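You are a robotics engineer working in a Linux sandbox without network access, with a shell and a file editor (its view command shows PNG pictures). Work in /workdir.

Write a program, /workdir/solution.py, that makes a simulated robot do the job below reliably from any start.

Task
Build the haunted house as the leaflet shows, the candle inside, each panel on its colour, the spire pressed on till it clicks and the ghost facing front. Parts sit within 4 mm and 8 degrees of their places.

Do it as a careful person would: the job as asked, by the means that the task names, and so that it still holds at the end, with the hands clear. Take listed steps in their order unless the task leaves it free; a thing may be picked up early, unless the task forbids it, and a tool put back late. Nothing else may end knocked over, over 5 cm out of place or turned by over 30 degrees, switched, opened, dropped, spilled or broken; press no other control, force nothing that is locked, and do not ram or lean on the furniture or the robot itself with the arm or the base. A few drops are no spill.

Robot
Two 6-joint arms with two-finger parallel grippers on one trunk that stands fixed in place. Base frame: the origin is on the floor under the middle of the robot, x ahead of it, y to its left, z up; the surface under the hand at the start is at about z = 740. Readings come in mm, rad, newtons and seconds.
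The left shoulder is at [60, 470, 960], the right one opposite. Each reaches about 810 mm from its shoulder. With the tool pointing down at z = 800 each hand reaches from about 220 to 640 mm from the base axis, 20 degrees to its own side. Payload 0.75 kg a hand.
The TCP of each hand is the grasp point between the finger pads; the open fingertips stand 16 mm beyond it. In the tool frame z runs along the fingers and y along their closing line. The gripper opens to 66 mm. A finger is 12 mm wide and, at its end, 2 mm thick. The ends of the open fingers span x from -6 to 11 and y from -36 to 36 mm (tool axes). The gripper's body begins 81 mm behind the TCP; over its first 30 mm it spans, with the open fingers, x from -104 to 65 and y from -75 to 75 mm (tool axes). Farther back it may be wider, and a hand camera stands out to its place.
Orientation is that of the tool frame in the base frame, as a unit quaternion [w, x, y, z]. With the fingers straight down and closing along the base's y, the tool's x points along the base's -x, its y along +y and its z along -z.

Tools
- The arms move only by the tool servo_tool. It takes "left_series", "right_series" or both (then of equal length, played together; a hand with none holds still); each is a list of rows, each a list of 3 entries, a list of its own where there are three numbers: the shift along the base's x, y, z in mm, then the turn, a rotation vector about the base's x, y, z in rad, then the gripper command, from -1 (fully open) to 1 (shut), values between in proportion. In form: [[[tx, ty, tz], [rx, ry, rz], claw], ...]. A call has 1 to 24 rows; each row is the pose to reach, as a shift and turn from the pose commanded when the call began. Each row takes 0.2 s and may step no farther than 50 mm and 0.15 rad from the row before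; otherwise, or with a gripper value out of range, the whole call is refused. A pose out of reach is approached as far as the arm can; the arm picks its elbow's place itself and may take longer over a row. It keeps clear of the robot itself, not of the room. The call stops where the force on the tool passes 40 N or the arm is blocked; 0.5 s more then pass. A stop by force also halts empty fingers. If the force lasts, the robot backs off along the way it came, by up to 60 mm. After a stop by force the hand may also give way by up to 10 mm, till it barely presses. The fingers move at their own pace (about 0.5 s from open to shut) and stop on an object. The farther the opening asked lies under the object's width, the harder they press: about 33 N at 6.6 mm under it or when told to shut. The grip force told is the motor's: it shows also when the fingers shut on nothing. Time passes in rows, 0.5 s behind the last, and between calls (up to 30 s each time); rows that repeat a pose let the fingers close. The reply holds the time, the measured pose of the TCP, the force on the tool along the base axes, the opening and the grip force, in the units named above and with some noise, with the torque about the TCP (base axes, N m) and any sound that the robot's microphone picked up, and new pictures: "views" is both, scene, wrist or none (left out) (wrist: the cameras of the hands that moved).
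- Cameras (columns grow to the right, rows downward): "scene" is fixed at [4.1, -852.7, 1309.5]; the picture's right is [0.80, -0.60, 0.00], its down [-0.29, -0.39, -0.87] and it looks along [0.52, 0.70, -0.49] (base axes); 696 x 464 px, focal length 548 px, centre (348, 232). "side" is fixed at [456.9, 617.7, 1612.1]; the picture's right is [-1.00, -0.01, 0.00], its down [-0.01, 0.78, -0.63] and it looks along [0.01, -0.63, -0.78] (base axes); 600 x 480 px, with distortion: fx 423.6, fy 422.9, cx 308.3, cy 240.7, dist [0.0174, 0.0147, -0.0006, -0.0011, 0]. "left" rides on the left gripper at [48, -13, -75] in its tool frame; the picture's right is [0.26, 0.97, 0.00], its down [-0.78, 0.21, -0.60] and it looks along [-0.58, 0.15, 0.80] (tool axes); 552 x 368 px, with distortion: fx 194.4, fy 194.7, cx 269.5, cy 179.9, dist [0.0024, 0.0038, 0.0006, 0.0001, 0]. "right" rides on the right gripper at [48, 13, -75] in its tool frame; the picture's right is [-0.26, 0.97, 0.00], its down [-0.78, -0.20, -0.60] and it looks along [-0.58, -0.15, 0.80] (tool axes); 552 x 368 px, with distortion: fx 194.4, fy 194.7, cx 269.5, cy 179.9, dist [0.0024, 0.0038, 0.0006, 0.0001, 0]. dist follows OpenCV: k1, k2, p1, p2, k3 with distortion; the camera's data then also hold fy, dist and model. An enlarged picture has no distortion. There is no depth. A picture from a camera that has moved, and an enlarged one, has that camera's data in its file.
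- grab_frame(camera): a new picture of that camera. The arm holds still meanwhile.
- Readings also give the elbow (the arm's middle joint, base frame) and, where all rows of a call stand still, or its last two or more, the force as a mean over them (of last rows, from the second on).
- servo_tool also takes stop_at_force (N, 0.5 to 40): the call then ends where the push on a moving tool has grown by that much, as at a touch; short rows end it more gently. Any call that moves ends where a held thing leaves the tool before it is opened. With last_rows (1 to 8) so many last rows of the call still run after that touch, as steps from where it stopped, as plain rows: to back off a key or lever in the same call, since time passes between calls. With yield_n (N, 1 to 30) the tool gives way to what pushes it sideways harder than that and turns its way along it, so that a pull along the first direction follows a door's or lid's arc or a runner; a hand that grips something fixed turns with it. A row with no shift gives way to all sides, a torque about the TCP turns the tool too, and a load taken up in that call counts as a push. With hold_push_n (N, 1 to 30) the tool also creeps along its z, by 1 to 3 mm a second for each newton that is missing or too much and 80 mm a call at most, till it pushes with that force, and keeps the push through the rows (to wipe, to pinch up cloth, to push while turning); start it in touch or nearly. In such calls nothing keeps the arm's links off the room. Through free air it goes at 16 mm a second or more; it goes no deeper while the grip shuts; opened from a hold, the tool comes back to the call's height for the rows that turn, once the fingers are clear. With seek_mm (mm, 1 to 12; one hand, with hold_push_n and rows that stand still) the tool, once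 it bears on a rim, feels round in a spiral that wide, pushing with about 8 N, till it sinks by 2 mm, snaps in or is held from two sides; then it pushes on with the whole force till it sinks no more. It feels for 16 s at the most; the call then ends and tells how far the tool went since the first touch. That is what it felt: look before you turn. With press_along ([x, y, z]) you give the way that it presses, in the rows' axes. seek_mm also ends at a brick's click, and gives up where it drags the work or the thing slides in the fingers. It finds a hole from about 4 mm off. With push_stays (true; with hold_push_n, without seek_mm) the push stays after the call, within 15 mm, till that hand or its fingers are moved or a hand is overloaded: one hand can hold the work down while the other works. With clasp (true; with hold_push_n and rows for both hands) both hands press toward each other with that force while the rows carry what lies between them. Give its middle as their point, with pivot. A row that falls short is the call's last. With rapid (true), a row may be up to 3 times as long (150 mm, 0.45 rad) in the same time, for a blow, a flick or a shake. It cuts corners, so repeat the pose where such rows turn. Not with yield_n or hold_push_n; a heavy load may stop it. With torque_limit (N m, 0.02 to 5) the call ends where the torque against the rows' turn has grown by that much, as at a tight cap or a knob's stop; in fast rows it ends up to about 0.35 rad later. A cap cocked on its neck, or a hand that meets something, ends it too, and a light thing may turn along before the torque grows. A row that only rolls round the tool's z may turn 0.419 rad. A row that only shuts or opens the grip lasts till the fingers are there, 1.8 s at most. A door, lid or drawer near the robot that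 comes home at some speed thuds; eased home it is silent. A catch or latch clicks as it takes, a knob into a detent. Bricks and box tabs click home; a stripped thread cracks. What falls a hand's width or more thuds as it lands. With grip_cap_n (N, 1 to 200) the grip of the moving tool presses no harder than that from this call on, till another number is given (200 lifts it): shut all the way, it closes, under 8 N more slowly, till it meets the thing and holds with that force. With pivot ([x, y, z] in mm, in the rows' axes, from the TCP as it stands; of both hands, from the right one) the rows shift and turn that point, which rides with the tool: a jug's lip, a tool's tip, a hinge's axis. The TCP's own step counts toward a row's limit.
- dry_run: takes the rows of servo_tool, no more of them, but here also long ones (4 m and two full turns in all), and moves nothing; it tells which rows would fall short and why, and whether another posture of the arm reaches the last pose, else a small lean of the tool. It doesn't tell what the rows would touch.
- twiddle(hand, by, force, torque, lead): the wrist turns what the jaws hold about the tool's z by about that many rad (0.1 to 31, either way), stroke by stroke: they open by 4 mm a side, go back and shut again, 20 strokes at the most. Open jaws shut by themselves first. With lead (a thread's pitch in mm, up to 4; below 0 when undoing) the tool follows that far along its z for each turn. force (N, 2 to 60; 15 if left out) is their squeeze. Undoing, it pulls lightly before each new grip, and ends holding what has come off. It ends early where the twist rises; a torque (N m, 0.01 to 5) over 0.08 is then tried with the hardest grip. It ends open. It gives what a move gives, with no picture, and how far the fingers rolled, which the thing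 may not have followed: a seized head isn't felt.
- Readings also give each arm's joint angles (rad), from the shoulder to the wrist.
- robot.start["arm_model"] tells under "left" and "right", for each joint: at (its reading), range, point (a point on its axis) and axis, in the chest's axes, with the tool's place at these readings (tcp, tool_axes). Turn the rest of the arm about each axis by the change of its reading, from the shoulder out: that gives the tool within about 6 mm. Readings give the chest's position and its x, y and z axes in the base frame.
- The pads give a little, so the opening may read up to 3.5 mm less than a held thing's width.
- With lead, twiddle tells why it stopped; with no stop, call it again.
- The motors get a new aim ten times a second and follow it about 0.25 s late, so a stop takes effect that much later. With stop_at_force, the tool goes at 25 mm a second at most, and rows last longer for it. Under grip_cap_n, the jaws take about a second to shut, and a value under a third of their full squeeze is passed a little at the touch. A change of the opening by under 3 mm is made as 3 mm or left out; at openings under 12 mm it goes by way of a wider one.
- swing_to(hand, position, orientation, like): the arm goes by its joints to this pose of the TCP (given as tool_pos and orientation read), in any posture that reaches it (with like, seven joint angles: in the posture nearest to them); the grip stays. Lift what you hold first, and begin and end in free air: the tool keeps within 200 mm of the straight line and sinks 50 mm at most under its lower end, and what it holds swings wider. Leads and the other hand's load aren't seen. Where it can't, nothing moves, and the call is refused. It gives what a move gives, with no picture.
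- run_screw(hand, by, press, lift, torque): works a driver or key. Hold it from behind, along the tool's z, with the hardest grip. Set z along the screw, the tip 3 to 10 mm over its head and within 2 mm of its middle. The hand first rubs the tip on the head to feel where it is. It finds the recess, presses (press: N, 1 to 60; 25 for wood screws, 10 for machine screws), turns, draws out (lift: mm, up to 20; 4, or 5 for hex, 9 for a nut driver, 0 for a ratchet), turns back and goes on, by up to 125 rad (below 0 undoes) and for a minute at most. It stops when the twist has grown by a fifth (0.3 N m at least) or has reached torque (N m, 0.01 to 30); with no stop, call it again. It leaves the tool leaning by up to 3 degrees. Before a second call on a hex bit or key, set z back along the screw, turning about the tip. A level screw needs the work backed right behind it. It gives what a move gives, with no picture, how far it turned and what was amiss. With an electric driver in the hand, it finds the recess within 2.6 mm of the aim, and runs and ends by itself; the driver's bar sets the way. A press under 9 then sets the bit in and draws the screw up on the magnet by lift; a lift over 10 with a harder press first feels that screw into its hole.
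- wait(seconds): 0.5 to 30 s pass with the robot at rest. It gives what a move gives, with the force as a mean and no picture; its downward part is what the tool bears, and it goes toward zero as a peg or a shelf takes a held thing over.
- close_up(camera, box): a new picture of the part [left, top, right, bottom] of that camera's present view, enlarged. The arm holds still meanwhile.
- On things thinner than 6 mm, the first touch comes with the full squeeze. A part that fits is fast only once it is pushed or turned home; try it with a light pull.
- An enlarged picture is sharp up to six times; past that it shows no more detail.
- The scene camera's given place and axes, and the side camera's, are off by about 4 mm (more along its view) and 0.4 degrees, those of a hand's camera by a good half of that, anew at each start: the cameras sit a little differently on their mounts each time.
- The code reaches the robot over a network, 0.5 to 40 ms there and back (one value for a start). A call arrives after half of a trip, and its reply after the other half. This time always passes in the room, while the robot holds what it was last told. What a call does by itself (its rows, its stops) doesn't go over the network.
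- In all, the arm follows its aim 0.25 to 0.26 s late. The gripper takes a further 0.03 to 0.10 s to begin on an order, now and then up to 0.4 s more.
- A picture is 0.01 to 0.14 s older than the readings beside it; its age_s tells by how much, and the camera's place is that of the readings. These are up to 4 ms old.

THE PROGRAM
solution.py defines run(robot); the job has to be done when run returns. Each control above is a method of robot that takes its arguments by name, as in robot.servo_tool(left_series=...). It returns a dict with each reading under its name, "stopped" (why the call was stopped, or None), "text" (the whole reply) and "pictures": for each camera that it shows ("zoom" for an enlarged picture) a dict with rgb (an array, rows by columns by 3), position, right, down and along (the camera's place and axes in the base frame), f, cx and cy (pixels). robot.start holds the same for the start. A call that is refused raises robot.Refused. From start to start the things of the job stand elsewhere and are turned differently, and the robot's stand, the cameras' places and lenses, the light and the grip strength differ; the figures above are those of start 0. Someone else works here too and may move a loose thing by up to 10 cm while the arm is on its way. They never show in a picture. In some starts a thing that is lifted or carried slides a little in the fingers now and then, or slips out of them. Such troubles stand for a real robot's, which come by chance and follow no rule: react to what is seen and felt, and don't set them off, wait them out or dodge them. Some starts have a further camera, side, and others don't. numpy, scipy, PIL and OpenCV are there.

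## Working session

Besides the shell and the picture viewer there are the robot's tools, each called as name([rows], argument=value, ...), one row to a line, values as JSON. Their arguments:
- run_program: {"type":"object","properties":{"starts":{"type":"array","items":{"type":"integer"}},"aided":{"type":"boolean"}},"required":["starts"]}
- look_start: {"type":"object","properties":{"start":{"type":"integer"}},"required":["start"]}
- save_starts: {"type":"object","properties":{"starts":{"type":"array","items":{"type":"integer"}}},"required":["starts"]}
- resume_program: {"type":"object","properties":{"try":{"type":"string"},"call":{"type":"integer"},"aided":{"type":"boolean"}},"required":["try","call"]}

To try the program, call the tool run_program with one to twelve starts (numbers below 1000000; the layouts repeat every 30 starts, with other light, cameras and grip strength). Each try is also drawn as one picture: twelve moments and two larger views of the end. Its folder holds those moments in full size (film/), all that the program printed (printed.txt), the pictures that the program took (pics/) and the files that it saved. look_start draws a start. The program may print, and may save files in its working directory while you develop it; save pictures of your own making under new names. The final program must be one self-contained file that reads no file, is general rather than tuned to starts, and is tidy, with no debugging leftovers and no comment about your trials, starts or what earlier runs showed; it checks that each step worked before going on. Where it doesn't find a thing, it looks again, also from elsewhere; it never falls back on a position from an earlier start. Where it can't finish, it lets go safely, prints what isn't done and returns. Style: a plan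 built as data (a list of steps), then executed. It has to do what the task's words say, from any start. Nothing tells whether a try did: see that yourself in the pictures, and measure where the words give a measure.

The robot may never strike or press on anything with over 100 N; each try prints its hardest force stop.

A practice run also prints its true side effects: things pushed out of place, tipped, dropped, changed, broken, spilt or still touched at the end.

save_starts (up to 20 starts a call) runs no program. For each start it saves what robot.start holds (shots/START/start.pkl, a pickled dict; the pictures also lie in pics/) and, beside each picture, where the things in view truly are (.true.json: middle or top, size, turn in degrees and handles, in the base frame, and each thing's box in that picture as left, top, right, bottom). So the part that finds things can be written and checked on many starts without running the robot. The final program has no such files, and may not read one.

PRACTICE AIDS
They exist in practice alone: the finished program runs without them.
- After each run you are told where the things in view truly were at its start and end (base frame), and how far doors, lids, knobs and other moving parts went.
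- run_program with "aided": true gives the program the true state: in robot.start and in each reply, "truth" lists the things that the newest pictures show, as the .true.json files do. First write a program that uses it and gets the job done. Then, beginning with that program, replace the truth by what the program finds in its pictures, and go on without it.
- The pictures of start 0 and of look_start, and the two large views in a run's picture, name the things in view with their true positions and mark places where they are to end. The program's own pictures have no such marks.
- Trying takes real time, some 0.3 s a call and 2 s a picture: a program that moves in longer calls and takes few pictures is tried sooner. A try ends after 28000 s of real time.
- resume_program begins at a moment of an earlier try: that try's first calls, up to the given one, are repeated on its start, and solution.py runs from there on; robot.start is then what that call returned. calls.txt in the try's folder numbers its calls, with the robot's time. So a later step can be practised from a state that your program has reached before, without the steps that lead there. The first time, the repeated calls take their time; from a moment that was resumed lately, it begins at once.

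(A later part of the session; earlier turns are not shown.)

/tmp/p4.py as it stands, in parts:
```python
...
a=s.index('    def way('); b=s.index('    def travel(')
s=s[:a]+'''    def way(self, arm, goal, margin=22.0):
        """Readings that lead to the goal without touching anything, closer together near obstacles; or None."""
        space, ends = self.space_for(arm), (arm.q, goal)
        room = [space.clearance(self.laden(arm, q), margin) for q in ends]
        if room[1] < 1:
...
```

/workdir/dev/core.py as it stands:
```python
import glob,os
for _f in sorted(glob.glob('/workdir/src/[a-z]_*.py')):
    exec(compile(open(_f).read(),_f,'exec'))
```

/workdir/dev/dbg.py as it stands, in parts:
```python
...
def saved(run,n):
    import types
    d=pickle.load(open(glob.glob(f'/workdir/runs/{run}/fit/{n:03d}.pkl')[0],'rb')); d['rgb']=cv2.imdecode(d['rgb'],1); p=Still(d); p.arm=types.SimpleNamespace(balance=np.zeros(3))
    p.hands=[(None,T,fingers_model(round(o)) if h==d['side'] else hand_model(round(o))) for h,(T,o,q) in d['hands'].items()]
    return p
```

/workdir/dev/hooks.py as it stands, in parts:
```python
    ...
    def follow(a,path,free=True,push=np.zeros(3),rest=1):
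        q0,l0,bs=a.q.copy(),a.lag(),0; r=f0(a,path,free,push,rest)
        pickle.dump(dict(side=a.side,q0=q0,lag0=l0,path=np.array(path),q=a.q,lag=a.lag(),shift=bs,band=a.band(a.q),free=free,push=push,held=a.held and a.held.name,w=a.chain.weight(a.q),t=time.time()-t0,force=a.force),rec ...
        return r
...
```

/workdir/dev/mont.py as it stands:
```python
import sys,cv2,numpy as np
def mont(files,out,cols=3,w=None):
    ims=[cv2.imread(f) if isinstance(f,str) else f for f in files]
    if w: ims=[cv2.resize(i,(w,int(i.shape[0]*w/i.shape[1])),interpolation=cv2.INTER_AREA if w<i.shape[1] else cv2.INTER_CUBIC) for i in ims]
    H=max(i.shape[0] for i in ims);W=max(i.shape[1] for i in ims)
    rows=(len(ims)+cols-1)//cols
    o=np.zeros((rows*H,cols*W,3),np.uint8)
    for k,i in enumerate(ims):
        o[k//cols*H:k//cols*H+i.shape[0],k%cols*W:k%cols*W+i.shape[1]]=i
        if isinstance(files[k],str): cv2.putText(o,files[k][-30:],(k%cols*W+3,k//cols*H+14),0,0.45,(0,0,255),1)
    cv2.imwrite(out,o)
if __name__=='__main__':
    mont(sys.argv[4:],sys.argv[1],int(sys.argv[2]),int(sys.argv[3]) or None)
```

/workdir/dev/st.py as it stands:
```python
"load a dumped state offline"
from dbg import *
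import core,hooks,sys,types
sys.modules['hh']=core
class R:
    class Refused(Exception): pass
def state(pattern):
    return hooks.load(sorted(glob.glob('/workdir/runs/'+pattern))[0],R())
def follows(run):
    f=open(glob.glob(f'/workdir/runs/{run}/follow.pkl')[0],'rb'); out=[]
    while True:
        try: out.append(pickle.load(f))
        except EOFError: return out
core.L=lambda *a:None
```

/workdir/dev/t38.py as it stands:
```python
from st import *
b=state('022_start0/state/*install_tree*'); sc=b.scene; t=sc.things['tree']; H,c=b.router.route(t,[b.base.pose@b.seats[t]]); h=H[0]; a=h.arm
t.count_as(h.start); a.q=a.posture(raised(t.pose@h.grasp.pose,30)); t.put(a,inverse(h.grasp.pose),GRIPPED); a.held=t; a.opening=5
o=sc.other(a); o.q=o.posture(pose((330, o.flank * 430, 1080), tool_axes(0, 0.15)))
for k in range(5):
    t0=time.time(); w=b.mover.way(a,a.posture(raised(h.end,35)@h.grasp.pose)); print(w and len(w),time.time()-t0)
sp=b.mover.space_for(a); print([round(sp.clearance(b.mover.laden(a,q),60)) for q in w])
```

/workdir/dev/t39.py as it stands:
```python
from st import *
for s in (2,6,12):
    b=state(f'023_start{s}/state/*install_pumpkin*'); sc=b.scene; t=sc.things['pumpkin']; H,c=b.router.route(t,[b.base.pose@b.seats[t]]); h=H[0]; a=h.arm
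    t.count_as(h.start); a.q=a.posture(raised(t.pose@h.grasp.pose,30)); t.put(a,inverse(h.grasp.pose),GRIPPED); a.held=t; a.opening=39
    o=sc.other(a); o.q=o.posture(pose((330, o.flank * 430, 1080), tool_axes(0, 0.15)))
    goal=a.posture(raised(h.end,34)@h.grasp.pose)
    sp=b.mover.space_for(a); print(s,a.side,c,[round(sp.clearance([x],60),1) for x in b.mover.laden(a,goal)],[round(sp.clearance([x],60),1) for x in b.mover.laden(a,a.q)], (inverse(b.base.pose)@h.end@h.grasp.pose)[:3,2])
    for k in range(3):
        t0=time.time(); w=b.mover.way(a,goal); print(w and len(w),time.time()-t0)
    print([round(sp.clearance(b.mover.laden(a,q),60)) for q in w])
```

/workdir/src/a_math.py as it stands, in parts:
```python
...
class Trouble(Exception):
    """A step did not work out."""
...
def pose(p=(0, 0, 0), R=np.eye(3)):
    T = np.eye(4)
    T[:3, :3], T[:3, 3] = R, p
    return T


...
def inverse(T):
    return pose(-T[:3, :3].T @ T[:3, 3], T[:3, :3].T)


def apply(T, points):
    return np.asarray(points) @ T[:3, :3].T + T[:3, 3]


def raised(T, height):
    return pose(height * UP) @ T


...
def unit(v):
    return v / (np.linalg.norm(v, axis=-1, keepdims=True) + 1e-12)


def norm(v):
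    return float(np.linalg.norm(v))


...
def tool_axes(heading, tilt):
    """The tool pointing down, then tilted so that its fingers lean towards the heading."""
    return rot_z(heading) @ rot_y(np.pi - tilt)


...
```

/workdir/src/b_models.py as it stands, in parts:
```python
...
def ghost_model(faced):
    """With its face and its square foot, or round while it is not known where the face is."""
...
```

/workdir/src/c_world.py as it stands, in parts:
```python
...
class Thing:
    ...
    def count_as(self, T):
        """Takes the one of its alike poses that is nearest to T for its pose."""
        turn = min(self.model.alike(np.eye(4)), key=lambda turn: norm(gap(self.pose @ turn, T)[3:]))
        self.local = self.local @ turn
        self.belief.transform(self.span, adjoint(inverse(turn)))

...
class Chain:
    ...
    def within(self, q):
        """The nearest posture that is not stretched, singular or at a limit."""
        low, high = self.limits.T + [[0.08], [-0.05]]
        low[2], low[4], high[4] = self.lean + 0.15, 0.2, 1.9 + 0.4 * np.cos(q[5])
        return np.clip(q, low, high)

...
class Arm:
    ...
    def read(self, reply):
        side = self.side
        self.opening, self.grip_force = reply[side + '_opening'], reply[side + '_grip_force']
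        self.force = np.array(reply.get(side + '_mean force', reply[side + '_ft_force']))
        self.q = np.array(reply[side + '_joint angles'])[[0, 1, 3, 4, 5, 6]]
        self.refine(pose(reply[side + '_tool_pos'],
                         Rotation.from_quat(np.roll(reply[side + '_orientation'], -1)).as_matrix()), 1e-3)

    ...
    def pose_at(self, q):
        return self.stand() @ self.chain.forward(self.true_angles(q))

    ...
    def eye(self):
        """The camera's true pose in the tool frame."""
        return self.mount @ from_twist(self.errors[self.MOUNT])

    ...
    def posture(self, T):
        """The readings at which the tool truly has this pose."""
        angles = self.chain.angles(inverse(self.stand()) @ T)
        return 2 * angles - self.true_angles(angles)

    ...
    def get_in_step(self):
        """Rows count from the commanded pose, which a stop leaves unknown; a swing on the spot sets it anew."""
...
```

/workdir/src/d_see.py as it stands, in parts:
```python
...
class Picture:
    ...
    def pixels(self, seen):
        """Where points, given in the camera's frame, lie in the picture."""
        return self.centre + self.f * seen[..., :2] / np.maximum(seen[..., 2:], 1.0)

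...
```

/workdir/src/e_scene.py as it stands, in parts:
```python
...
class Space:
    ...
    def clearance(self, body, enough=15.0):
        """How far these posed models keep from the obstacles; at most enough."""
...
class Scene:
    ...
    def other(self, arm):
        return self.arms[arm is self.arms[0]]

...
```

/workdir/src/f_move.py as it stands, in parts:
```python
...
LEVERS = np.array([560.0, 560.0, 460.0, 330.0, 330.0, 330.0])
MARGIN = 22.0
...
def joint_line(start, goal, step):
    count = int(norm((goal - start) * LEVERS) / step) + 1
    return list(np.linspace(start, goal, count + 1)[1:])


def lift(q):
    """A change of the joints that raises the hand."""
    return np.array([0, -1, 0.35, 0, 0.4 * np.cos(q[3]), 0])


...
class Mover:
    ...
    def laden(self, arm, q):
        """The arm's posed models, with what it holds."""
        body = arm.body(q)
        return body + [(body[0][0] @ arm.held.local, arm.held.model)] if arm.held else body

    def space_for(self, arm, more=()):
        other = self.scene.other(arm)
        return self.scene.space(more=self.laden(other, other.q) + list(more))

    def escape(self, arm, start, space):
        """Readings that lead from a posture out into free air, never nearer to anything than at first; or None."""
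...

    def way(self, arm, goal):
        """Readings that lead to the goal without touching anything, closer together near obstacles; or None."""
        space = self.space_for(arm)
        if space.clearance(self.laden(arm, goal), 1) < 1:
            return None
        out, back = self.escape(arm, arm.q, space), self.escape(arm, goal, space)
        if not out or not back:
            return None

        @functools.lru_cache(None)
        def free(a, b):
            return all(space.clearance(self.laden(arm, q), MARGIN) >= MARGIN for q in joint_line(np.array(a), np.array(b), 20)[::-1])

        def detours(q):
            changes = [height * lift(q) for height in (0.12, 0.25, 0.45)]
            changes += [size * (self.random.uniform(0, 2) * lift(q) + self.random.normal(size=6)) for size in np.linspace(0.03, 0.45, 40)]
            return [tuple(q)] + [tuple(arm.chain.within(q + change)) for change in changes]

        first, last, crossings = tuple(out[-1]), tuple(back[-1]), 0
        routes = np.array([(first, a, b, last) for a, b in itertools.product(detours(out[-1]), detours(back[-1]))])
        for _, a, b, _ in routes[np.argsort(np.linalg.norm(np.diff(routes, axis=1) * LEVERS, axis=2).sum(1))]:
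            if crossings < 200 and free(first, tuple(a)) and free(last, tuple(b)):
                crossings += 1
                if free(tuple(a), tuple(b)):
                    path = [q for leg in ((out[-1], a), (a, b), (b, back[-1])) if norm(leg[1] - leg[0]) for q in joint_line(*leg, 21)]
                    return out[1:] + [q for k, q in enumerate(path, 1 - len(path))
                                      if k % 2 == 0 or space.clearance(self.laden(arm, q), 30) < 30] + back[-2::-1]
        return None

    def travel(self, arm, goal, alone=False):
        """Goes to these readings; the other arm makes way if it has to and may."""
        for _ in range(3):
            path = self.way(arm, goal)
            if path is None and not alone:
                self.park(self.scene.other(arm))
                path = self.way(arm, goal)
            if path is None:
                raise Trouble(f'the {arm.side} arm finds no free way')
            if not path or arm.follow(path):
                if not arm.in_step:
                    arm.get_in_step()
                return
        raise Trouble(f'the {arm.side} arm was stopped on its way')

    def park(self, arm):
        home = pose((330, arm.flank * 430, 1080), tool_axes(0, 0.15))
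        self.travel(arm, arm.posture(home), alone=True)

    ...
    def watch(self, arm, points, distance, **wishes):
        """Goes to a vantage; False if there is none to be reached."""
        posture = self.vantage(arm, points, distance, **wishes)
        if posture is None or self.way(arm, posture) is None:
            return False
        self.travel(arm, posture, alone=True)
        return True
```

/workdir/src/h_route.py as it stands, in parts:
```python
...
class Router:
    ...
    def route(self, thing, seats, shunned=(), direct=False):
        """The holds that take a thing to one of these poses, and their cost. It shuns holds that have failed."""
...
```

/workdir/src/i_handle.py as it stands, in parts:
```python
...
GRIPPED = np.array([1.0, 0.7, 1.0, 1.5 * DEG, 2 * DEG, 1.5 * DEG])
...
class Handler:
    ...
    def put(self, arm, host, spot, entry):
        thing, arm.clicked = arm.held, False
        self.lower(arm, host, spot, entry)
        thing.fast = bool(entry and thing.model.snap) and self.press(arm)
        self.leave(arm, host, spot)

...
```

```bash
cd /workdir/dev && cat > t40.py <<'E'
from st import *
for s in (6,):
    b=state(f'023_start{s}/state/*install_pumpkin*'); sc=b.scene; t=sc.things['pumpkin']; H,c=b.router.route(t,[b.base.pose@b.seats[t]]); h=H[0]; a=h.arm
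    t.count_as(h.start); a.q=a.posture(raised(t.pose@h.grasp.pose,30)); t.put(a,inverse(h.grasp.pose),GRIPPED); a.held=t; a.opening=39
    o=sc.other(a); o.q=o.posture(pose((330, o.flank * 430, 1080), tool_axes(0, 0.15)))
    goal=a.posture(raised(h.end,34)@h.grasp.pose)
    sp=b.mover.space_for(a)
    for q in (a.q,goal):
        e=b.mover.escape(a,q,sp); print(q,a.pose_at(q)[:3,3],a.pose_at(q)[:3,2],e and len(e))
        T=a.pose_at(q)
        for d in np.r_[np.eye(3),-np.eye(3),[-T[:3,2]]]:
            print(d,[round(sp.clearance(b.mover.laden(a,a.chain.within(a.posture(pose(k*d)@T))),26)) for k in range(0,100,10)])
    print(sc.back,sc.front)
E
python t40.py
```

```text
[ 1.11  0.38  2.   -0.77  0.59  1.71] [ 325.48 -125.94  826.  ] [ 0.5   0.05 -0.87] 4
[1. 0. 0.] [9, 3, -1, -6, -10, -11, -12, -12, -12, -15]
[0. 1. 0.] [9, 7, 5, 4, 3, 3, 3, 1, -2, -4]
[0. 0. 1.] [9, 15, 14, 9, 5, 4, 4, 4, 9, 17]
[-1. -0. -0.] [9, 15, 21, 11, 7, 4, -6, -16, -17, -17]
[-0. -1. -0.] [9, 10, 12, 14, 15, 17, 19, 20, 22, 24]
[-0. -0. -1.] [9, 13, 10, 0, -5, -15, -13, -7, -13, -23]
[-0.5  -0.05  0.87] [9, 18, 19, 15, 11, 13, 15, 25, 26, 26]
[ 1.27  0.68  1.42 -0.56  1.07  1.89] [299.24 -23.61 830.39] [ 0.48 -0.12 -0.87] 11
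[1. 0. 0.] [7, -2, -8, -10, -11, -11, -11, -11, -13, -15]
[0. 1. 0.] [7, 7, 9, 13, 13, 13, 12, 13, 13, 13]
[0. 0. 1.] [7, 6, 4, 2, 2, 2, 1, 4, 12, 19]
[-1. -0. -0.] [7, 11, 6, -4, -12, -12, -12, -12, -13, -13]
[-0. -1. -0.] [7, 4, 5, 7, 9, 10, 12, 13, 13, 13]
[-0. -0. -1.] [7, 8, 3, -7, -1, -11, -15, -7, -9, -19]
[-0.48  0.12  0.87] [7, 11, 14, 12, 10, 17, 11, 21, 26, 26]
660.565681226073 248.73078298869535
```

```bash
cd /workdir && python - <<'E'
s=open('src/f_move.py').read()
a=s.index('    def way(self'); b=s.index('    def travel(self')
s=s[:a]+'''    def cross(self, arm, start, goal, space):
        """Corners of a way between two postures in free air, or None; a tree grows from each until they meet."""
        def advance(a, b):
            for q in joint_line(a, b, 20):
                if space.clearance(self.laden(arm, q), MARGIN) < MARGIN:
                    break
                a = q
            return a

        def grow(tree, target):
            branch = min(tree, key=lambda branch: norm((branch[-1] - target) * LEVERS))
            tree.append(branch + [advance(branch[-1], target)])
            return tree[-1]

        trees = [[start]], [[goal]]
        for k in range(300):
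            size = min(0.012 * k, 0.4) * self.random.random()
            near = start + (goal - start) * self.random.choice([0, 1, self.random.random()])
            target = near + size * (self.random.uniform(0, 3) * lift(near) + self.random.normal(size=6) * (k > 8))
            one = grow(trees[k % 2], arm.chain.within(target) if k else start)
            two = grow(trees[1 - k % 2], one[-1])
            if np.allclose(one[-1], two[-1]):
                rest = two + one[-2::-1] if k % 2 else one + two[-2::-1]
                corners = [rest.pop(0)]
                while rest:
                    far = next((n for n in range(len(rest) - 1, 0, -1) if np.allclose(advance(corners[-1], rest[n]), rest[n])), 0)
                    corners, rest = corners + [rest[far]], rest[far + 1:]
                return corners
        return None

    def way(self, arm, goal):
        """Readings that lead to the goal without touching anything, closer together near obstacles; or None."""
        space = self.space_for(arm)
        back = space.clearance(self.laden(arm, goal), 1) >= 1 and self.escape(arm, goal, space)
        out = back and self.escape(arm, arm.q, space)
        corners = out and self.cross(arm, out[-1], back[-1], space)
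        if not corners:
            return None
        path = [q for a, b in zip(corners, corners[1:]) for q in joint_line(a, b, 21)]
        path = [q for k, q in enumerate(path, 1 - len(path)) if k % 2 == 0 or space.clearance(self.laden(arm, q), 30) < 30]
        return out[1:] + path + back[-2::-1]

'''+s[b:]
open('src/f_move.py','w').write(s)
E
cd dev; python t39.py; python t38.py
```

```text
2 left 3.487728464937022 [np.float64(11.1), 60, np.float64(15.3)] [np.float64(9.1), 60, np.float64(28.0)] [ 0.09  0.49 -0.87]
54 1.8969690799713135
72 1.1044812202453613
68 1.2380330562591553
[23, 20, 19, 18, 17, 17, 18, 18, 18, 19, 19, 20, 20, 21, 24, 24, 23, 23, 23, 23, 23, 23, 23, 23, 23, 24, 24, 24, 24, 24, 24, 24, 23, 22, 28, 22, 26, 26, 21, 25, 43, 45, 31, 24, 25, 27, 29, 33, 38, 43, 42, 42, 42, 41, 36, 33, 34, 35, 40, 42, 36, 30, 23, 20, 17, 11, 15, 11]
6 right 3.4634364321904254 [np.float64(7.2), 60, np.float64(15.7)] [np.float64(8.5), 60, np.float64(17.8)] [ 0.25  0.43 -0.87]
62 2.115374803543091
52 1.0458629131317139
61 1.4307661056518555
[24, 26, 27, 25, 23, 21, 28, 34, 39, 35, 39, 50, 58, 60, 60, 60, 60, 60, 60, 55, 39, 23, 25, 27, 29, 30, 33, 36, 38, 40, 42, 43, 44, 44, 45, 44, 44, 42, 39, 37, 34, 31, 29, 28, 26, 40, 26, 24, 23, 25, 26, 26, 21, 21, 20, 18, 16, 16, 16, 16, 7]
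12 right 2.7676925564923365 [np.float64(19.6), np.float64(53.5), np.float64(15.8)] [np.float64(26.3), 60, np.float64(30.0)] [ 0.13  0.75 -0.64]
69 2.7260000705718994
62 1.7316198348999023
72 1.9249637126922607
[26, 28, 28, 31, 38, 40, 48, 57, 46, 37, 37, 39, 41, 45, 49, 52, 54, 50, 48, 44, 38, 36, 31, 29, 27, 26, 27, 26, 25, 24, 25, 25, 25, 25, 25, 26, 26, 26, 26, 26, 27, 27, 27, 26, 26, 26, 26, 26, 25, 25, 25, 25, 25, 29, 24, 23, 23, 24, 24, 25, 26, 26, 27, 28, 28, 28, 27, 27, 26, 25, 23, 16]
55 0.9985573291778564
48 0.8569746017456055
48 0.7738864421844482
49 1.0217278003692627
55 1.303786277770996
[27, 47, 51, 60, 60, 60, 60, 60, 60, 60, 60, 60, 60, 60, 60, 60, 60, 60, 60, 60, 60, 60, 60, 60, 60, 60, 60, 60, 60, 60, 60, 60, 60, 60, 59, 53, 48, 42, 36, 37, 34, 28, 25, 26, 28, 26, 25, 25, 25, 25, 26, 26, 18, 13, 5]
```

```bash
cd /workdir && python - <<'E'
s=open('src/f_move.py').read()
a=s.index('    def travel(self'); b=s.index('    def park(self')
s=s[:a]+'''    def go(self, arm, goal):
        """Goes to these readings; False if there is no free way."""
        for _ in range(3):
            path = self.way(arm, goal)
            if path is None:
                return False
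            if arm.follow(path):
                if not arm.in_step:
                    arm.get_in_step()
                return True
        raise Trouble(f'the {arm.side} arm was stopped on its way')

    def travel(self, arm, goal, alone=False):
        """Goes to these readings; the other arm makes way if it has to and may."""
        if not self.go(arm, goal):
            if alone:
                raise Trouble(f'the {arm.side} arm finds no free way')
            self.park(self.scene.other(arm))
            self.travel(arm, goal, alone=True)

'''+s[b:]
a=s.index("        if posture is None or self.way(arm, posture) is None:")
s=s[:a]+"        return posture is not None and self.go(arm, posture)\n"
open('src/f_move.py','w').write(s)
E
for s in 13 15 11 3; do echo == $s; awk '/===== install ghost/,/===== install tree/' runs/023_start$s/log.txt | grep -v ' base sh\| panel sh\|post . sh\|rack sh' | head -42; done
```

```text
== 13
1689 ===== install ghost 691 cpu 86
1705   p215 l ghost sh 0.39 n 10 su 0 [ 1.8  2.2  0.3  0.1 -0.1  1.6]
1705   p215 l ghost sh 0.24 n 2 su 0 [ 1.7 -0.2  0.1 -0.  -0.   0.8]
1705   p215 l ghost sh 0.25 n 12 su 0 [ 1.1 -2.9  0.1  0.   0.   1.2]
1710   p216 l ghost sh 0.45 n 8 su 0 [ 0.6  0.7  0.1 -0.  -0.  -0.5]
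1710   p216 l ghost sh 0.11 n 4 su 0 [-2.1 -2.2 -0.1 -0.   0.   0.7]
1710   p216 l ghost sh 0.28 n 14 su 2 [ 2.9 -7.5  0.4  0.1 -0.   1.4]
1722   p218 r ghost sh 0.53 n 19 su 7 [12.6 -6.2  0.2  0.2  0.  -9.1]
1722   p218 r ghost sh 0.51 n 7 su 6 [  4.  -14.1  -0.1  -0.    0.   -7.4]
1722   p218 r ghost sh 0.47 n 14 su 6 [  8.   -4.4   0.    0.1   0.1 -13. ]
1732   p219 r ghost sh 0.64 n 19 su 0 [-0.1 -2.5 -0.1 -0.   0.  -1. ]
1732   p219 r ghost sh 0.32 n 15 su 2 [ 3.7  6.9  0.2 -0.1 -0.   3.2]
1732   p219 r ghost sh 0.23 n 12 su 3 [ 8.8 -5.7  0.2  0.   0.  -1.6]
1756   p222 r ghost sh 0.39 n 21 su 0 [-1.  -0.1  0.   0.   0.   3.5]
1756   p222 r ghost sh 0.65 n 40 su 0 [ 0.9  0.6  0.1 -0.  -0.2 -1.3]
1756   p222 r ghost sh 0.39 n 21 su 0 [-0.   1.5  0.  -0.   0.   3.4]
1756   p222 r ghost sh 0.67 n 37 su 0 [-0.  -0.1  0.1 -0.  -0.  -0.8]
1756 search ghost True
1761   p223 r ghost sh 0.86 n 38 su 1 [-1.3  0.1  0.5  0.   0.  -0.7]
1766   p224 r ghost sh 0.72 n 38 su 0 [-0.4 -0.4  0.2 -0.   0.  -0.9]
1776   p225 r ghost sh 0.85 n 36 su 0 [ 0.2  0.2  0.1  0.  -0.  -0.3]
1776   p225 r ghost sh 0.87 n 51 su 0 [ 0.1  0.2  0.2 -0.1 -0.4 -0.7]
1777 route ghost 0.2 ['right']
1790   p226 r ghost sh 0.59 n 42 su 0 [ 0.6 -0.2  0.3 -0.2 -0.1  0.1]
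1793   p227 r ghost sh 0.50 n 38 su 0 [ 0.1 -0.2  0.3 -0.1 -0.   0.2]
1793   p227 r ghost sh 0.46 n 36 su 0 [ 0.1 -0.1  0.3 -0.1 -0.1 -0.1]
1793   p227 r ghost sh 0.47 n 37 su 0 [-0.1 -0.3  0.5 -0.1 -0.   0.3]
1793 TROUBLE the ghost is not where it was
1801   p228 r ghost sh 0.98 n 31 su 0 [-0.1 -0.6  0.1 -0.1  0.  -0.4]
1801 route ghost 0.4 ['right']
1811   p229 r ghost sh 0.56 n 32 su 0 [-0.2  0.5  0.3  0.   0.1 -0. ]
1813   p230 r ghost sh 0.61 n 35 su 0 [ 0.1 -0.2  0.2 -0.  -0.   0.1]
1815   p231 r ghost sh 0.55 n 34 su 0 [ 0.1 -0.   0.3 -0.  -0.  -0.1]
1818 reach miss [0.6 1.3 1.3] [0.2 0.1 0.3]
1820 grip 26.8 [ 0.5  0.   1.3 -0.  -0.1 -0. ]
1823 lifted [ 0.4  0.9 29.9] [ 1.2  0.2 -2.1]
1824   p232 r ghost sh 0.97 n 20 su 0 [ 0.  -0.1  0.6  0.2 -0.2 -0.1]
1842   p233 l ghost sh 0.34 n 21 su 0 [ 0.4  0.2  0.1  0.1 -0.6  0.1]
1842   p233 l ghost sh 0.40 n 16 su 0 [ 0.7 -0.2  0.5 -1.4 -1.6  0.4]
1842   p233 l ghost sh 0.56 n 16 su 0 [ 2.3 -4.   0.  -4.8 -2.6  0.9]
1843   p234 r ghost sh 0.79 n 11 su 0 [ 0.2 -0.1  0.3  0.1 -0.1 -0. ]
1843   p234 r ghost sh 0.79 n 11 su 0 [ 0.3 -0.4  0.4  0.4  0.  -0. ]
== 15
1370 ===== install ghost 556 cpu 69
1373 route ghost 7.7 ['right', 'left']
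1388   p169 r ghost sh 0.59 n 33 su 1 [ 0.4 -0.5 -0.2  0.1 -0.1 -0.2]
1391   p170 r ghost sh 0.52 n 35 su 1 [-0.  -0.9 -0.   0.1 -0.1 -0.1]
1391   p170 r ghost sh 0.63 n 42 su 1 [-0.5 -3.2  0.4  0.1  0.  -0.4]
1391   p170 r ghost sh 0.80 n 47 su 1 [-0.6 -4.2  0.6  0.   0.1 -2. ]
1391 TROUBLE the ghost is not where it was
1404   p172 r ghost sh 0.91 n 38 su 0 [ 0.2 -0.4  0.2  0.1 -0.2 -1.1]
1408 route ghost 7.8 ['right', 'left']
1422   p173 r ghost sh 0.65 n 38 su 0 [ 0.4  0.3  0.2  0.1 -0.5  0.1]
1424   p174 r ghost sh 0.63 n 40 su 0 [ 0.2  0.1  0.3  0.2 -0.4 -0.1]
1427   p175 r ghost sh 0.61 n 36 su 0 [ 0.2  0.1  0.3  0.2 -0.3  0. ]
1430 reach miss [ 0.2 -1.1 -1.7] [ 0.1 -0.1  0.1]
1432 grip 27.4 [ 0.2 -0.  -1.7  0.  -0.1 -0. ]
1435 lifted [-1.2 -0.4 30. ] [ 3.3  1.1 -2.7]
1436   p176 r ghost sh 0.77 n 22 su 1 [ 0.2  1.1  0.4  0.8 -0.8 -0.1]
1464   p177 l ghost sh 0.99 n 13 su 1 [ 0.2  1.1 -0.8 -0.1  0.6  0.1]
1464   p177 l ghost sh 0.00 n 0 su 0 [0. 0. 0. 0. 0. 0.]
1464   p177 l ghost sh 1.00 n 14 su 0 [ 0.1  0.7 -1.2 -0.9  0.9 -0.3]
1465   p178 r ghost sh 0.10 n 5 su 0 [-0.2 -0.4  0.3 -0.3  0.3 -0. ]
1465   p178 r ghost sh 0.48 n 7 su 1 [ 0.9  1.1  0.3  2.  -0.6 -0.3]
1465   p178 r ghost sh 0.62 n 9 su 0 [-0.5 -1.9  1.5 -0.9  1.3 -1.5]
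1465 TROUBLE the ghost does not show in the hand
1466 route ghost 7.5 ['right', 'left']
1475   p179 l ghost sh 0.82 n 14 su 1 [ 0.1  1.2 -1.3  0.7 -0.2  0. ]
1475   p179 l ghost sh 0.28 n 8 su 0 [-0.3 -0.4 -1.2 -1.3  0.5 -0.1]
1475   p179 l ghost sh 0.02 n 3 su 0 [ 0.9  1.   1.2  1.  -0.9 -0.1]
1476   p180 r ghost sh 0.27 n 5 su 0 [ 0.1 -0.1  0.1  0.1  0.1 -0.1]
1476   p180 r ghost sh 0.12 n 7 su 0 [-0.3 -0.8  0.5 -0.5  0.5 -0.1]
1476   p180 r ghost sh 0.31 n 4 su 0 [ 1.7  2.8  0.8  4.7 -1.7 -0.3]
1476 TROUBLE the ghost does not show in the hand
1477 route ghost 7.5 ['right', 'left']
1481   p181 l ghost sh 0.83 n 15 su 1 [ 0.2  1.2 -1.   0.9 -0.3  0. ]
1481   p181 l ghost sh 0.96 n 15 su 0 [ 0.2  1.7 -0.7  1.1  0.1  0.1]
1481   p181 l ghost sh 0.31 n 12 su 0 [ 0.8 -1.1 -0.7 -3.1 -1.1 -0.1]
1482   p182 r ghost sh 0.09 n 4 su 0 [-0.1 -0.3  0.1 -0.2  0.2 -0. ]
1482   p182 r ghost sh 0.68 n 11 su 1 [-0.2 -1.1  1.  -0.3  0.7 -0.5]
1482   p182 r ghost sh 0.34 n 5 su 0 [ 1.4  2.2  0.7  3.8 -1.2 -0.2]
1482 TROUBLE the ghost does not show in the hand
1483 route ghost 7.5 ['right', 'left']
1488   p183 l ghost sh 0.83 n 16 su 1 [ 0.3  1.2 -1.1  0.8 -0.3  0. ]
1488   p183 l ghost sh 0.83 n 15 su 0 [ 0.3  1.1 -1.2  0.9 -0.3  0. ]
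== 11
1330 ===== install ghost 575 cpu 71
1339   p176 r ghost sh 0.34 n 12 su 0 [0.3 0.2 0.2 0.6 0.1 0.6]
1339   p176 r ghost sh 0.38 n 13 su 0 [0.5 0.7 0.1 0.3 0.1 0.5]
1339   p176 r ghost sh 0.42 n 19 su 2 [ 8.   0.6  0.2  0.6  0.1 -2.9]
1339 TROUBLE the ghost is not where it was
1349   p177 r ghost sh 0.47 n 13 su 0 [-0.7  0.8  0.   0.5  0.   0.1]
1349   p177 r ghost sh 0.46 n 13 su 0 [-0.7  1.   0.   0.4  0.  -0. ]
1349   p177 r ghost sh 0.50 n 14 su 0 [-1.2  1.2  0.   0.3  0.  -0.8]
1349   p177 r ghost sh 0.38 n 12 su 3 [ -1.1 -11.7  -0.3  -0.2   0.    1.7]
1349   p177 r ghost sh 0.61 n 25 su 0 [ 1.1  3.   0.   0.1  0.  -0.5]
1349   p177 r ghost sh 0.52 n 15 su 8 [  0.9 -18.8  -0.5  -0.3  -0.   -0.5]
1349   p177 r ghost sh 0.58 n 24 su 0 [-0.   0.6 -0.1  0.4  0.1  0.8]
1353   p178 r ghost sh 0.57 n 24 su 4 [ 3.6  1.8  0.8  0.7 -0.5 -0. ]
1363   p179 r ghost sh 0.34 n 16 su 4 [ 1.4  1.1  0.9 -2.8 -0.1 -5.6]
1363   p179 r ghost sh 0.29 n 15 su 4 [-0.   4.6  1.  -1.9  0.1 -3. ]
1363   p179 r ghost sh 0.49 n 23 su 3 [ 2.8  8.3  0.4 -1.5  0.1 -5.7]
1363 TROUBLE the ghost is not where it was
1368   p180 r ghost sh 0.40 n 17 su 1 [ 1.7 -0.9 -0.2  1.   0.   0.8]
1368   p180 r ghost sh 0.38 n 16 su 2 [ 2.3 -4.6 -0.4  0.6  0.  -0.2]
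1368   p180 r ghost sh 0.41 n 18 su 2 [ 3.1 -9.1 -0.2  0.1  0.  -2.3]
1368   p180 r ghost sh 0.18 n 2 su 0 [ 0.5  0.7  0.   0.  -0.   0.2]
1368   p180 r ghost sh 0.27 n 3 su 2 [ 7.8 -2.3  0.1 -0.  -0.  -6.7]
1369   p180 r ghost sh 0.37 n 18 su 3 [11.5  2.8  0.2  0.  -0.  -1.6]
1379   p181 r ghost sh 0.50 n 13 su 0 [ 0.5  2.2 -0.1  0.2  0.  -0.4]
1379   p181 r ghost sh 0.54 n 14 su 0 [ 0.6  2.4 -0.1  0.2  0.  -0.7]
1379   p181 r ghost sh 0.55 n 15 su 0 [ 1.   2.8 -0.1  0.1 -0.  -1. ]
1380   p181 r ghost sh 0.31 n 7 su 4 [  7.  -11.6   0.2   0.    0.   -2. ]
1380   p181 r ghost sh 0.19 n 9 su 1 [ 2.4 -2.5  0.1  0.   0.  -3.4]
1380   p181 r ghost sh 0.30 n 11 su 0 [ 0.3  0.4 -0.  -0.1  0.   4.6]
1393   p183 l ghost sh 0.59 n 24 su 2 [ 3.8 -7.7  0.3  0.1 -0.  -3.3]
1393   p183 l ghost sh 0.31 n 7 su 1 [ 3.2 -2.6  0.2 -0.1 -0.   3.8]
1393   p183 l ghost sh 0.14 n 5 su 5 [14.9 -2.   0.3 -0.  -0.   1.4]
1398   p184 l ghost sh 0.33 n 13 su 3 [  1.3 -11.2   0.4   0.1  -0.   -1.8]
1398   p184 l ghost sh 0.44 n 16 su 3 [ 6.1 -0.2  0.1 -0.2  0.   9. ]
1398   p184 l ghost sh 0.65 n 9 su 0 [ 0.2 -1.   0.  -0.  -0.   0.4]
1409   p185 l ghost sh 0.20 n 10 su 2 [ 2.7 -7.3  0.2  0.1 -0.  -3. ]
1409   p185 l ghost sh 0.35 n 23 su 2 [ 3.  -3.5  0.3 -0.1  0.   7.2]
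1409   p185 l ghost sh 0.20 n 13 su 2 [ 3.7  8.3 -0.1  0.  -0.   3.4]
1417   p186 l ghost sh 0.53 n 16 su 0 [ 0.8 -2.6  0.1 -0.  -0.   3. ]
1417   p186 l ghost sh 0.05 n 1 su 1 [ 2.1  4.8  0.  -0.1  0.   0.2]
1417   p186 l ghost sh 0.15 n 6 su 6 [ -4.4 -14.3  -0.1  -0.    0.1  -7.3]
1436   p189 r ghost sh 0.58 n 21 su 3 [  2.1 -10.   -0.2  -0.2   0.1   4.3]
== 3
1540 ===== install ghost 622 cpu 91
1541 route ghost 0.2 ['right']
1553   p184 r ghost sh 0.59 n 39 su 1 [ 1.5 -0.5  0.5 -0.3 -0.1  0.1]
1556   p185 r ghost sh 0.42 n 35 su 0 [-0.4 -0.2  0.3 -0.3 -0.1  0. ]
1556   p185 r ghost sh 0.51 n 37 su 0 [-0.5 -0.3  0.4 -0.3 -0.1  0.3]
1556   p185 r ghost sh 0.58 n 36 su 0 [-0.5 -0.3  0.4 -0.3 -0.1  0.9]
1556 TROUBLE the ghost is not where it was
1560   p186 r ghost sh 0.69 n 23 su 0 [ 0.6 -0.3  0.2 -0.1 -0.1 -0.2]
1561 route ghost 0.3 ['right']
1565   p187 r ghost sh 0.52 n 39 su 0 [ 0.   0.   0.2 -0.3  0.   0.1]
1565   p187 r ghost sh 0.45 n 39 su 0 [ 0.   0.   0.2 -0.3  0.   0.1]
1565   p187 r ghost sh 0.61 n 40 su 1 [-0.   0.   0.3 -0.3  0.   2.4]
1565 TROUBLE the ghost is not where it was
1570   p188 r ghost sh 0.90 n 32 su 0 [ 0.2  0.3 -0.  -0.  -0.1  0.1]
1571 route ghost 0.4 ['right']
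1578   p189 r ghost sh 0.46 n 31 su 0 [ 0.  -0.5  0.   0.  -0.1 -0.1]
1578   p189 r ghost sh 0.46 n 31 su 0 [-0.1 -0.6  0.1  0.  -0.  -0.1]
1578   p189 r ghost sh 0.46 n 31 su 0 [-0.2 -0.6  0.2  0.  -0.  -0.1]
1578 TROUBLE the ghost is not where it was
1583   p190 r ghost sh 0.98 n 25 su 0 [-0.1 -0.3  0.  -0.   0.  -0. ]
1584 route ghost 0.5 ['right']
1594   p191 r ghost sh 0.61 n 48 su 0 [ 0.2 -0.   0.3 -0.2  0.   0.7]
1596   p192 r ghost sh 0.62 n 45 su 0 [-0.4  0.   0.1 -0.1 -0.1  0.7]
1598   p193 r ghost sh 0.69 n 47 su 0 [-0.1 -0.2  0.  -0.1 -0.1  0.2]
1601 reach miss [1.1 1.1 0.4] [0.3 0.1 0. ]
1603 grip 26.8 [ 1.1  0.   0.4 -0.   0.1  0. ]
1607 lifted [ 0.6 -0.7 30.4] [ 1.2  1.  -2.3]
1608   p194 r ghost sh 1.00 n 23 su 0 [-0.1 -0.2 -0.1 -0.3 -0.4  0. ]
1622   p195 l ghost sh 0.58 n 10 su 0 [ 0.6  0.3  0.2 -0.6 -0.1  0. ]
1622   p195 l ghost sh 0.95 n 11 su 1 [-0.3 -0.9 -0.7 -4.5  0.8  0.2]
1622   p195 l ghost sh 0.00 n 0 su 0 [0. 0. 0. 0. 0. 0.]
1623   p196 r ghost sh 1.00 n 23 su 0 [ 0.1  0.4  0.2  0.6 -0.1 -0. ]
1625 miss 16 [ -0.2   0.9 -16.8] [-0.1 -0.1 -0.2]
1628   p197 l ghost sh 0.00 n 0 su 0 [0. 0. 0. 0. 0. 0.]
1628   p197 l ghost sh 0.56 n 10 su 0 [ 0.3  1.7  0.7  1.9 -0.3  0. ]
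1628   p197 l ghost sh 0.00 n 0 su 0 [0. 0. 0. 0. 0. 0.]
1629   p198 r ghost sh 0.96 n 24 su 0 [ 0.1  0.2 -0.   0.4 -0.1 -0. ]
1629 miss 10 [ -0.7   0.2 -10.2] [-0.3 -0.  -0.2]
1630 miss 6 [ 0.5  1.3 -5.4] [ 0.3  0.1 -0.4]
1631 miss 3 [-0.4 -0.2 -4.1] [-0.   0.1 -0.1]
1636    at 0 left [1.5 0.4 2.8] [2.8 0.9 1.9]
1639    at 0 left [ 1.5 -0.1  0.7] [2.8 1.5 6.1]
```

```bash
cd /workdir && python dev/mont.py v/a.png 3 640 runs/023_start13/fit/{222,225,227,233,234}.jpg runs/023_start15/fit/{170,177,178}.jpg runs/023_start11/fit/{176,177,179}.jpg runs/023_start3/fit/185.jpg
```

```text
(no output)
```

View /workdir/v/a.png

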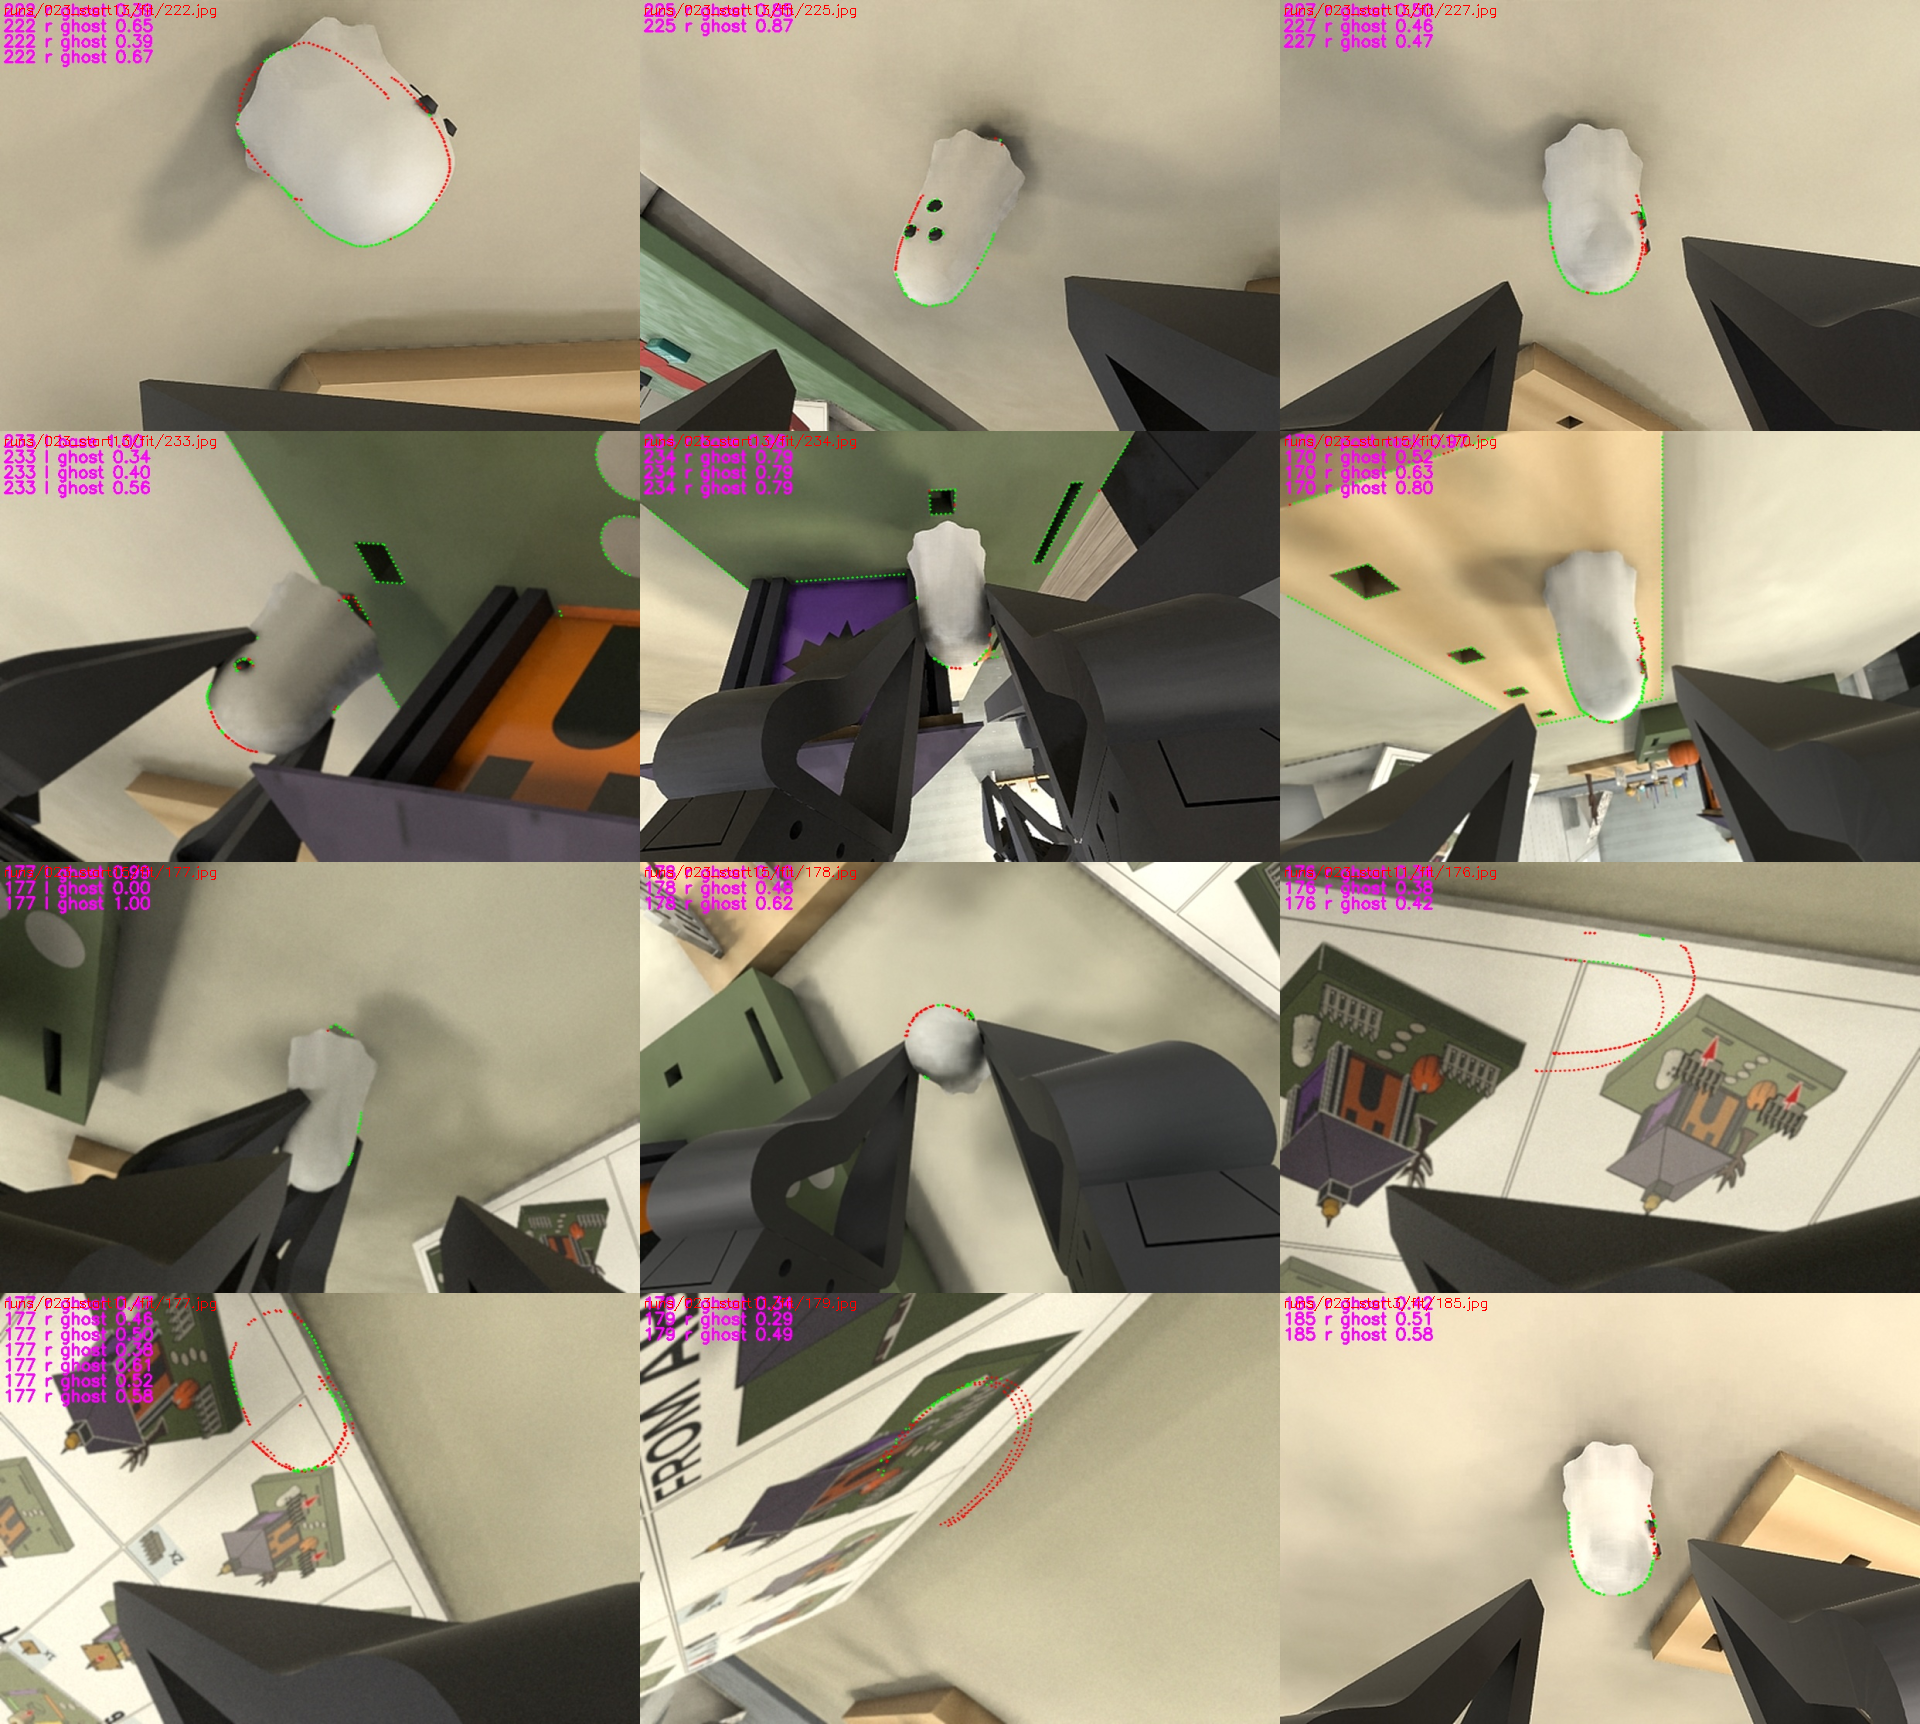

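```bash
cd /workdir && cat dev/dbg.py dev/refit.py; grep -h "ghost sh" runs/023_start*/log.txt runs/02[012]*/log.txt | wc -l; for r in runs/023_start* runs/022_start0 runs/021_*; do echo $r $(grep "ghost sh" $r/log.txt | awk '$6>0.6 && $8>24 {print $2}' | uniq | tr '\n' ' '); done
```

```text
from core import *
import pickle,time
np.set_printoptions(precision=2,suppress=True,linewidth=200)
def draw(pic,fits,k=2):
    im=cv2.resize(pic.rgb[:,:,::-1],None,fx=k,fy=k,interpolation=cv2.INTER_CUBIC)
    for f in fits:
        if f.edges is None: continue
        u,_,_=f.edges.drawn(pic,inverse(pic.pose)@f.pose)
        for p,g in zip((u+.5)*k-.5,f.good): cv2.circle(im,(int(p[0]*16),int(p[1]*16)),7*k,(0,255,0) if g else (0,0,255),-1,cv2.LINE_AA,4)
    return im
def wire(im,pic,T,solids,col=(255,255,0),k=2,allv=False):
    view=inverse(pic.pose)@T; eye=inverse(view)[:3,3]
    for s in solids:
        fc=np.einsum('ijk,ik->ij',s.normals,unit(eye-s.ends[:,0]))
        m=((fc[:,0]>0)!=(fc[:,1]>0))|((fc.min(1)>0)&((s.normals[:,0]*s.normals[:,1]).sum(1)<0.8))
        for a,b in apply(view,s.ends[m]):
            if a[2]<3 and b[2]<3: continue
            if a[2]<3: a=b+(a-b)*(b[2]-3)/(b[2]-a[2])
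            if b[2]<3: b=a+(b-a)*(a[2]-3)/(a[2]-b[2])
            u=np.clip((pic.pixels(np.array([a,b]))+.5)*k-.5,-3e4,3e4)
            cv2.line(im,tuple((u[0]*16).astype(int)),tuple((u[1]*16).astype(int)),col,1,cv2.LINE_AA,4)
    return im
class Still:
    "a saved picture with a fixed pose"
    def __new__(cls,d):
        p=Picture.__new__(StillPic); p.rgb=d['rgb']; p.f=d['f']; p.centre=d['centre']; p.size=np.array(p.rgb.shape[1::-1])
        p.plain=p.rgb.astype(np.float32); p.log=np.log(cv2.GaussianBlur(p.plain,(0,0),.6)+BLACK_LEVEL); p.soft=cv2.blur(p.log,(5,5)); p.T=d['T']; p.d=d; return p
class StillPic(Picture):
    @property
    def pose(self): return self.T
def keep(sc,pic,name,**more):
    return dict(name=name,rgb=pic.rgb,f=pic.f,centre=pic.centre,T=pic.pose,side=pic.arm.side,hands={a.side:(a.pose,a.opening) for a in sc.arms},q=pic.arm.q,**more)
def truth(robot,name,k=0):
    return [t for t in robot.start['truth'] if name in t['name']][k]
def saved(run,n):
    import types
    d=pickle.load(open(glob.glob(f'/workdir/runs/{run}/fit/{n:03d}.pkl')[0],'rb')); d['rgb']=cv2.imdecode(d['rgb'],1); p=Still(d); p.arm=types.SimpleNamespace(balance=np.zeros(3))
    p.hands=[(None,T,fingers_model(round(o)) if h==d['side'] else hand_model(round(o))) for h,(T,o,q) in d['hands'].items()]
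    return p
"refits logged pictures: refit.py run [minpic]"
from dbg import *
import sys,re
K=kit(); K['ghost']=ghost_model(True)
def refit(run,n,name,cov=np.diag(spread(1.5,1.5,1.5,1.5)**2)):
    p=saved(run,n); th=p.d['things']
    sc=[(None,th[m],K[m]) for m in th if m!=name]+p.hands
    return p,p.fit([(np.eye(4),K[name])],th[name],cov,sc)
if __name__=='__main__':
  for run in sys.argv[1:]:
    text=open(glob.glob(f'/workdir/runs/{run}/log.txt')[0]).read(); text=text[text.index('====='):]
    out={}
    for n,name,sh in dict(((n,name),(n,name,sh)) for n,name,sh in re.findall(r' p(\d+) \w (.*?) sh (\S+)',text)).values():
        if name=='base': continue
        p,f=refit(run,int(n),name); out.setdefault(name,[]).append('%s:%s>%.2f/%d'%(n,sh[1:],f.share,f.count))
    for k,v in out.items(): print(run,k,' '.join(v))
497
runs/023_start1 p25
runs/023_start10 p25
runs/023_start11 p30 p177 p195 p196 p199 p200 p201 p202 p203 p204 p208 p209 p210
runs/023_start12 p25
runs/023_start13 p222 p223 p224 p225 p228 p230 p256
runs/023_start14 p33
runs/023_start15 p25 p170 p172 p173 p174 p175 p194
runs/023_start2 p33
runs/023_start3 p25 p187 p188 p190 p191 p192 p193 p200 p246
runs/023_start5 p30
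runs/023_start6 p41
runs/023_start9 p26
runs/022_start0 p20 p21 p22 p23 p25 p27 p28 p29 p31
runs/021_start0 p25
runs/021_start4 p33
runs/021_start7 p31
runs/021_start8 p27
```

```bash
cd /workdir/dev && cat > t41.py <<'E'
from dbg import *
from mont import mont
import sys
G=ghost_model(True)
def crop(p,T,size=480,half=42):
    "rectified crop: upright, centred on the ghost"
    c=apply(T,[0,0,22]); eye=p.pose[:3,3]; z=unit(c-eye); d=norm(c-eye); x=unit(np.cross(z,T[:3,2])); y=np.cross(z,x)
    g=np.linspace(-half,half,size); U,V=np.meshgrid(g,g); P=c+U[...,None]*x+V[...,None]*y
    px=p.pixels(apply(inverse(p.pose),P)).astype(np.float32)
    im=cv2.remap(p.rgb[:,:,::-1],px,None,cv2.INTER_CUBIC)
    class Q: pass
    q=Q(); q.pose=pose(eye,np.c_[x,y,z]); f=d*(size-1)/2/half; q.pixels=lambda s:(size-1)/2+f*s[...,:2]/s[...,2:]
    return im,q
if __name__=='__main__':
  ims=[]
  for run,ns in (('023_start13',(223,224,225,227,228,230,232,233,234)),('023_start15',(170,172,175,177)),('023_start3',(186,187,190,195,196,200)),('023_start11',(200,))):
    for n in ns:
        p=saved(run,n); T=p.d['things']['ghost']; im,q=crop(p,T)
        im=np.clip((im.astype(float)-np.median(im,axis=(0,1)))*2+140,0,255).astype(np.uint8)
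        cv2.putText(im,f'{run[4:]} {n}',(4,20),0,.6,(255,0,255),1); ims.append(im)
  mont(ims,'/workdir/v/a.png',5,390)
E
python t41.py
```

```text
(no output)
```

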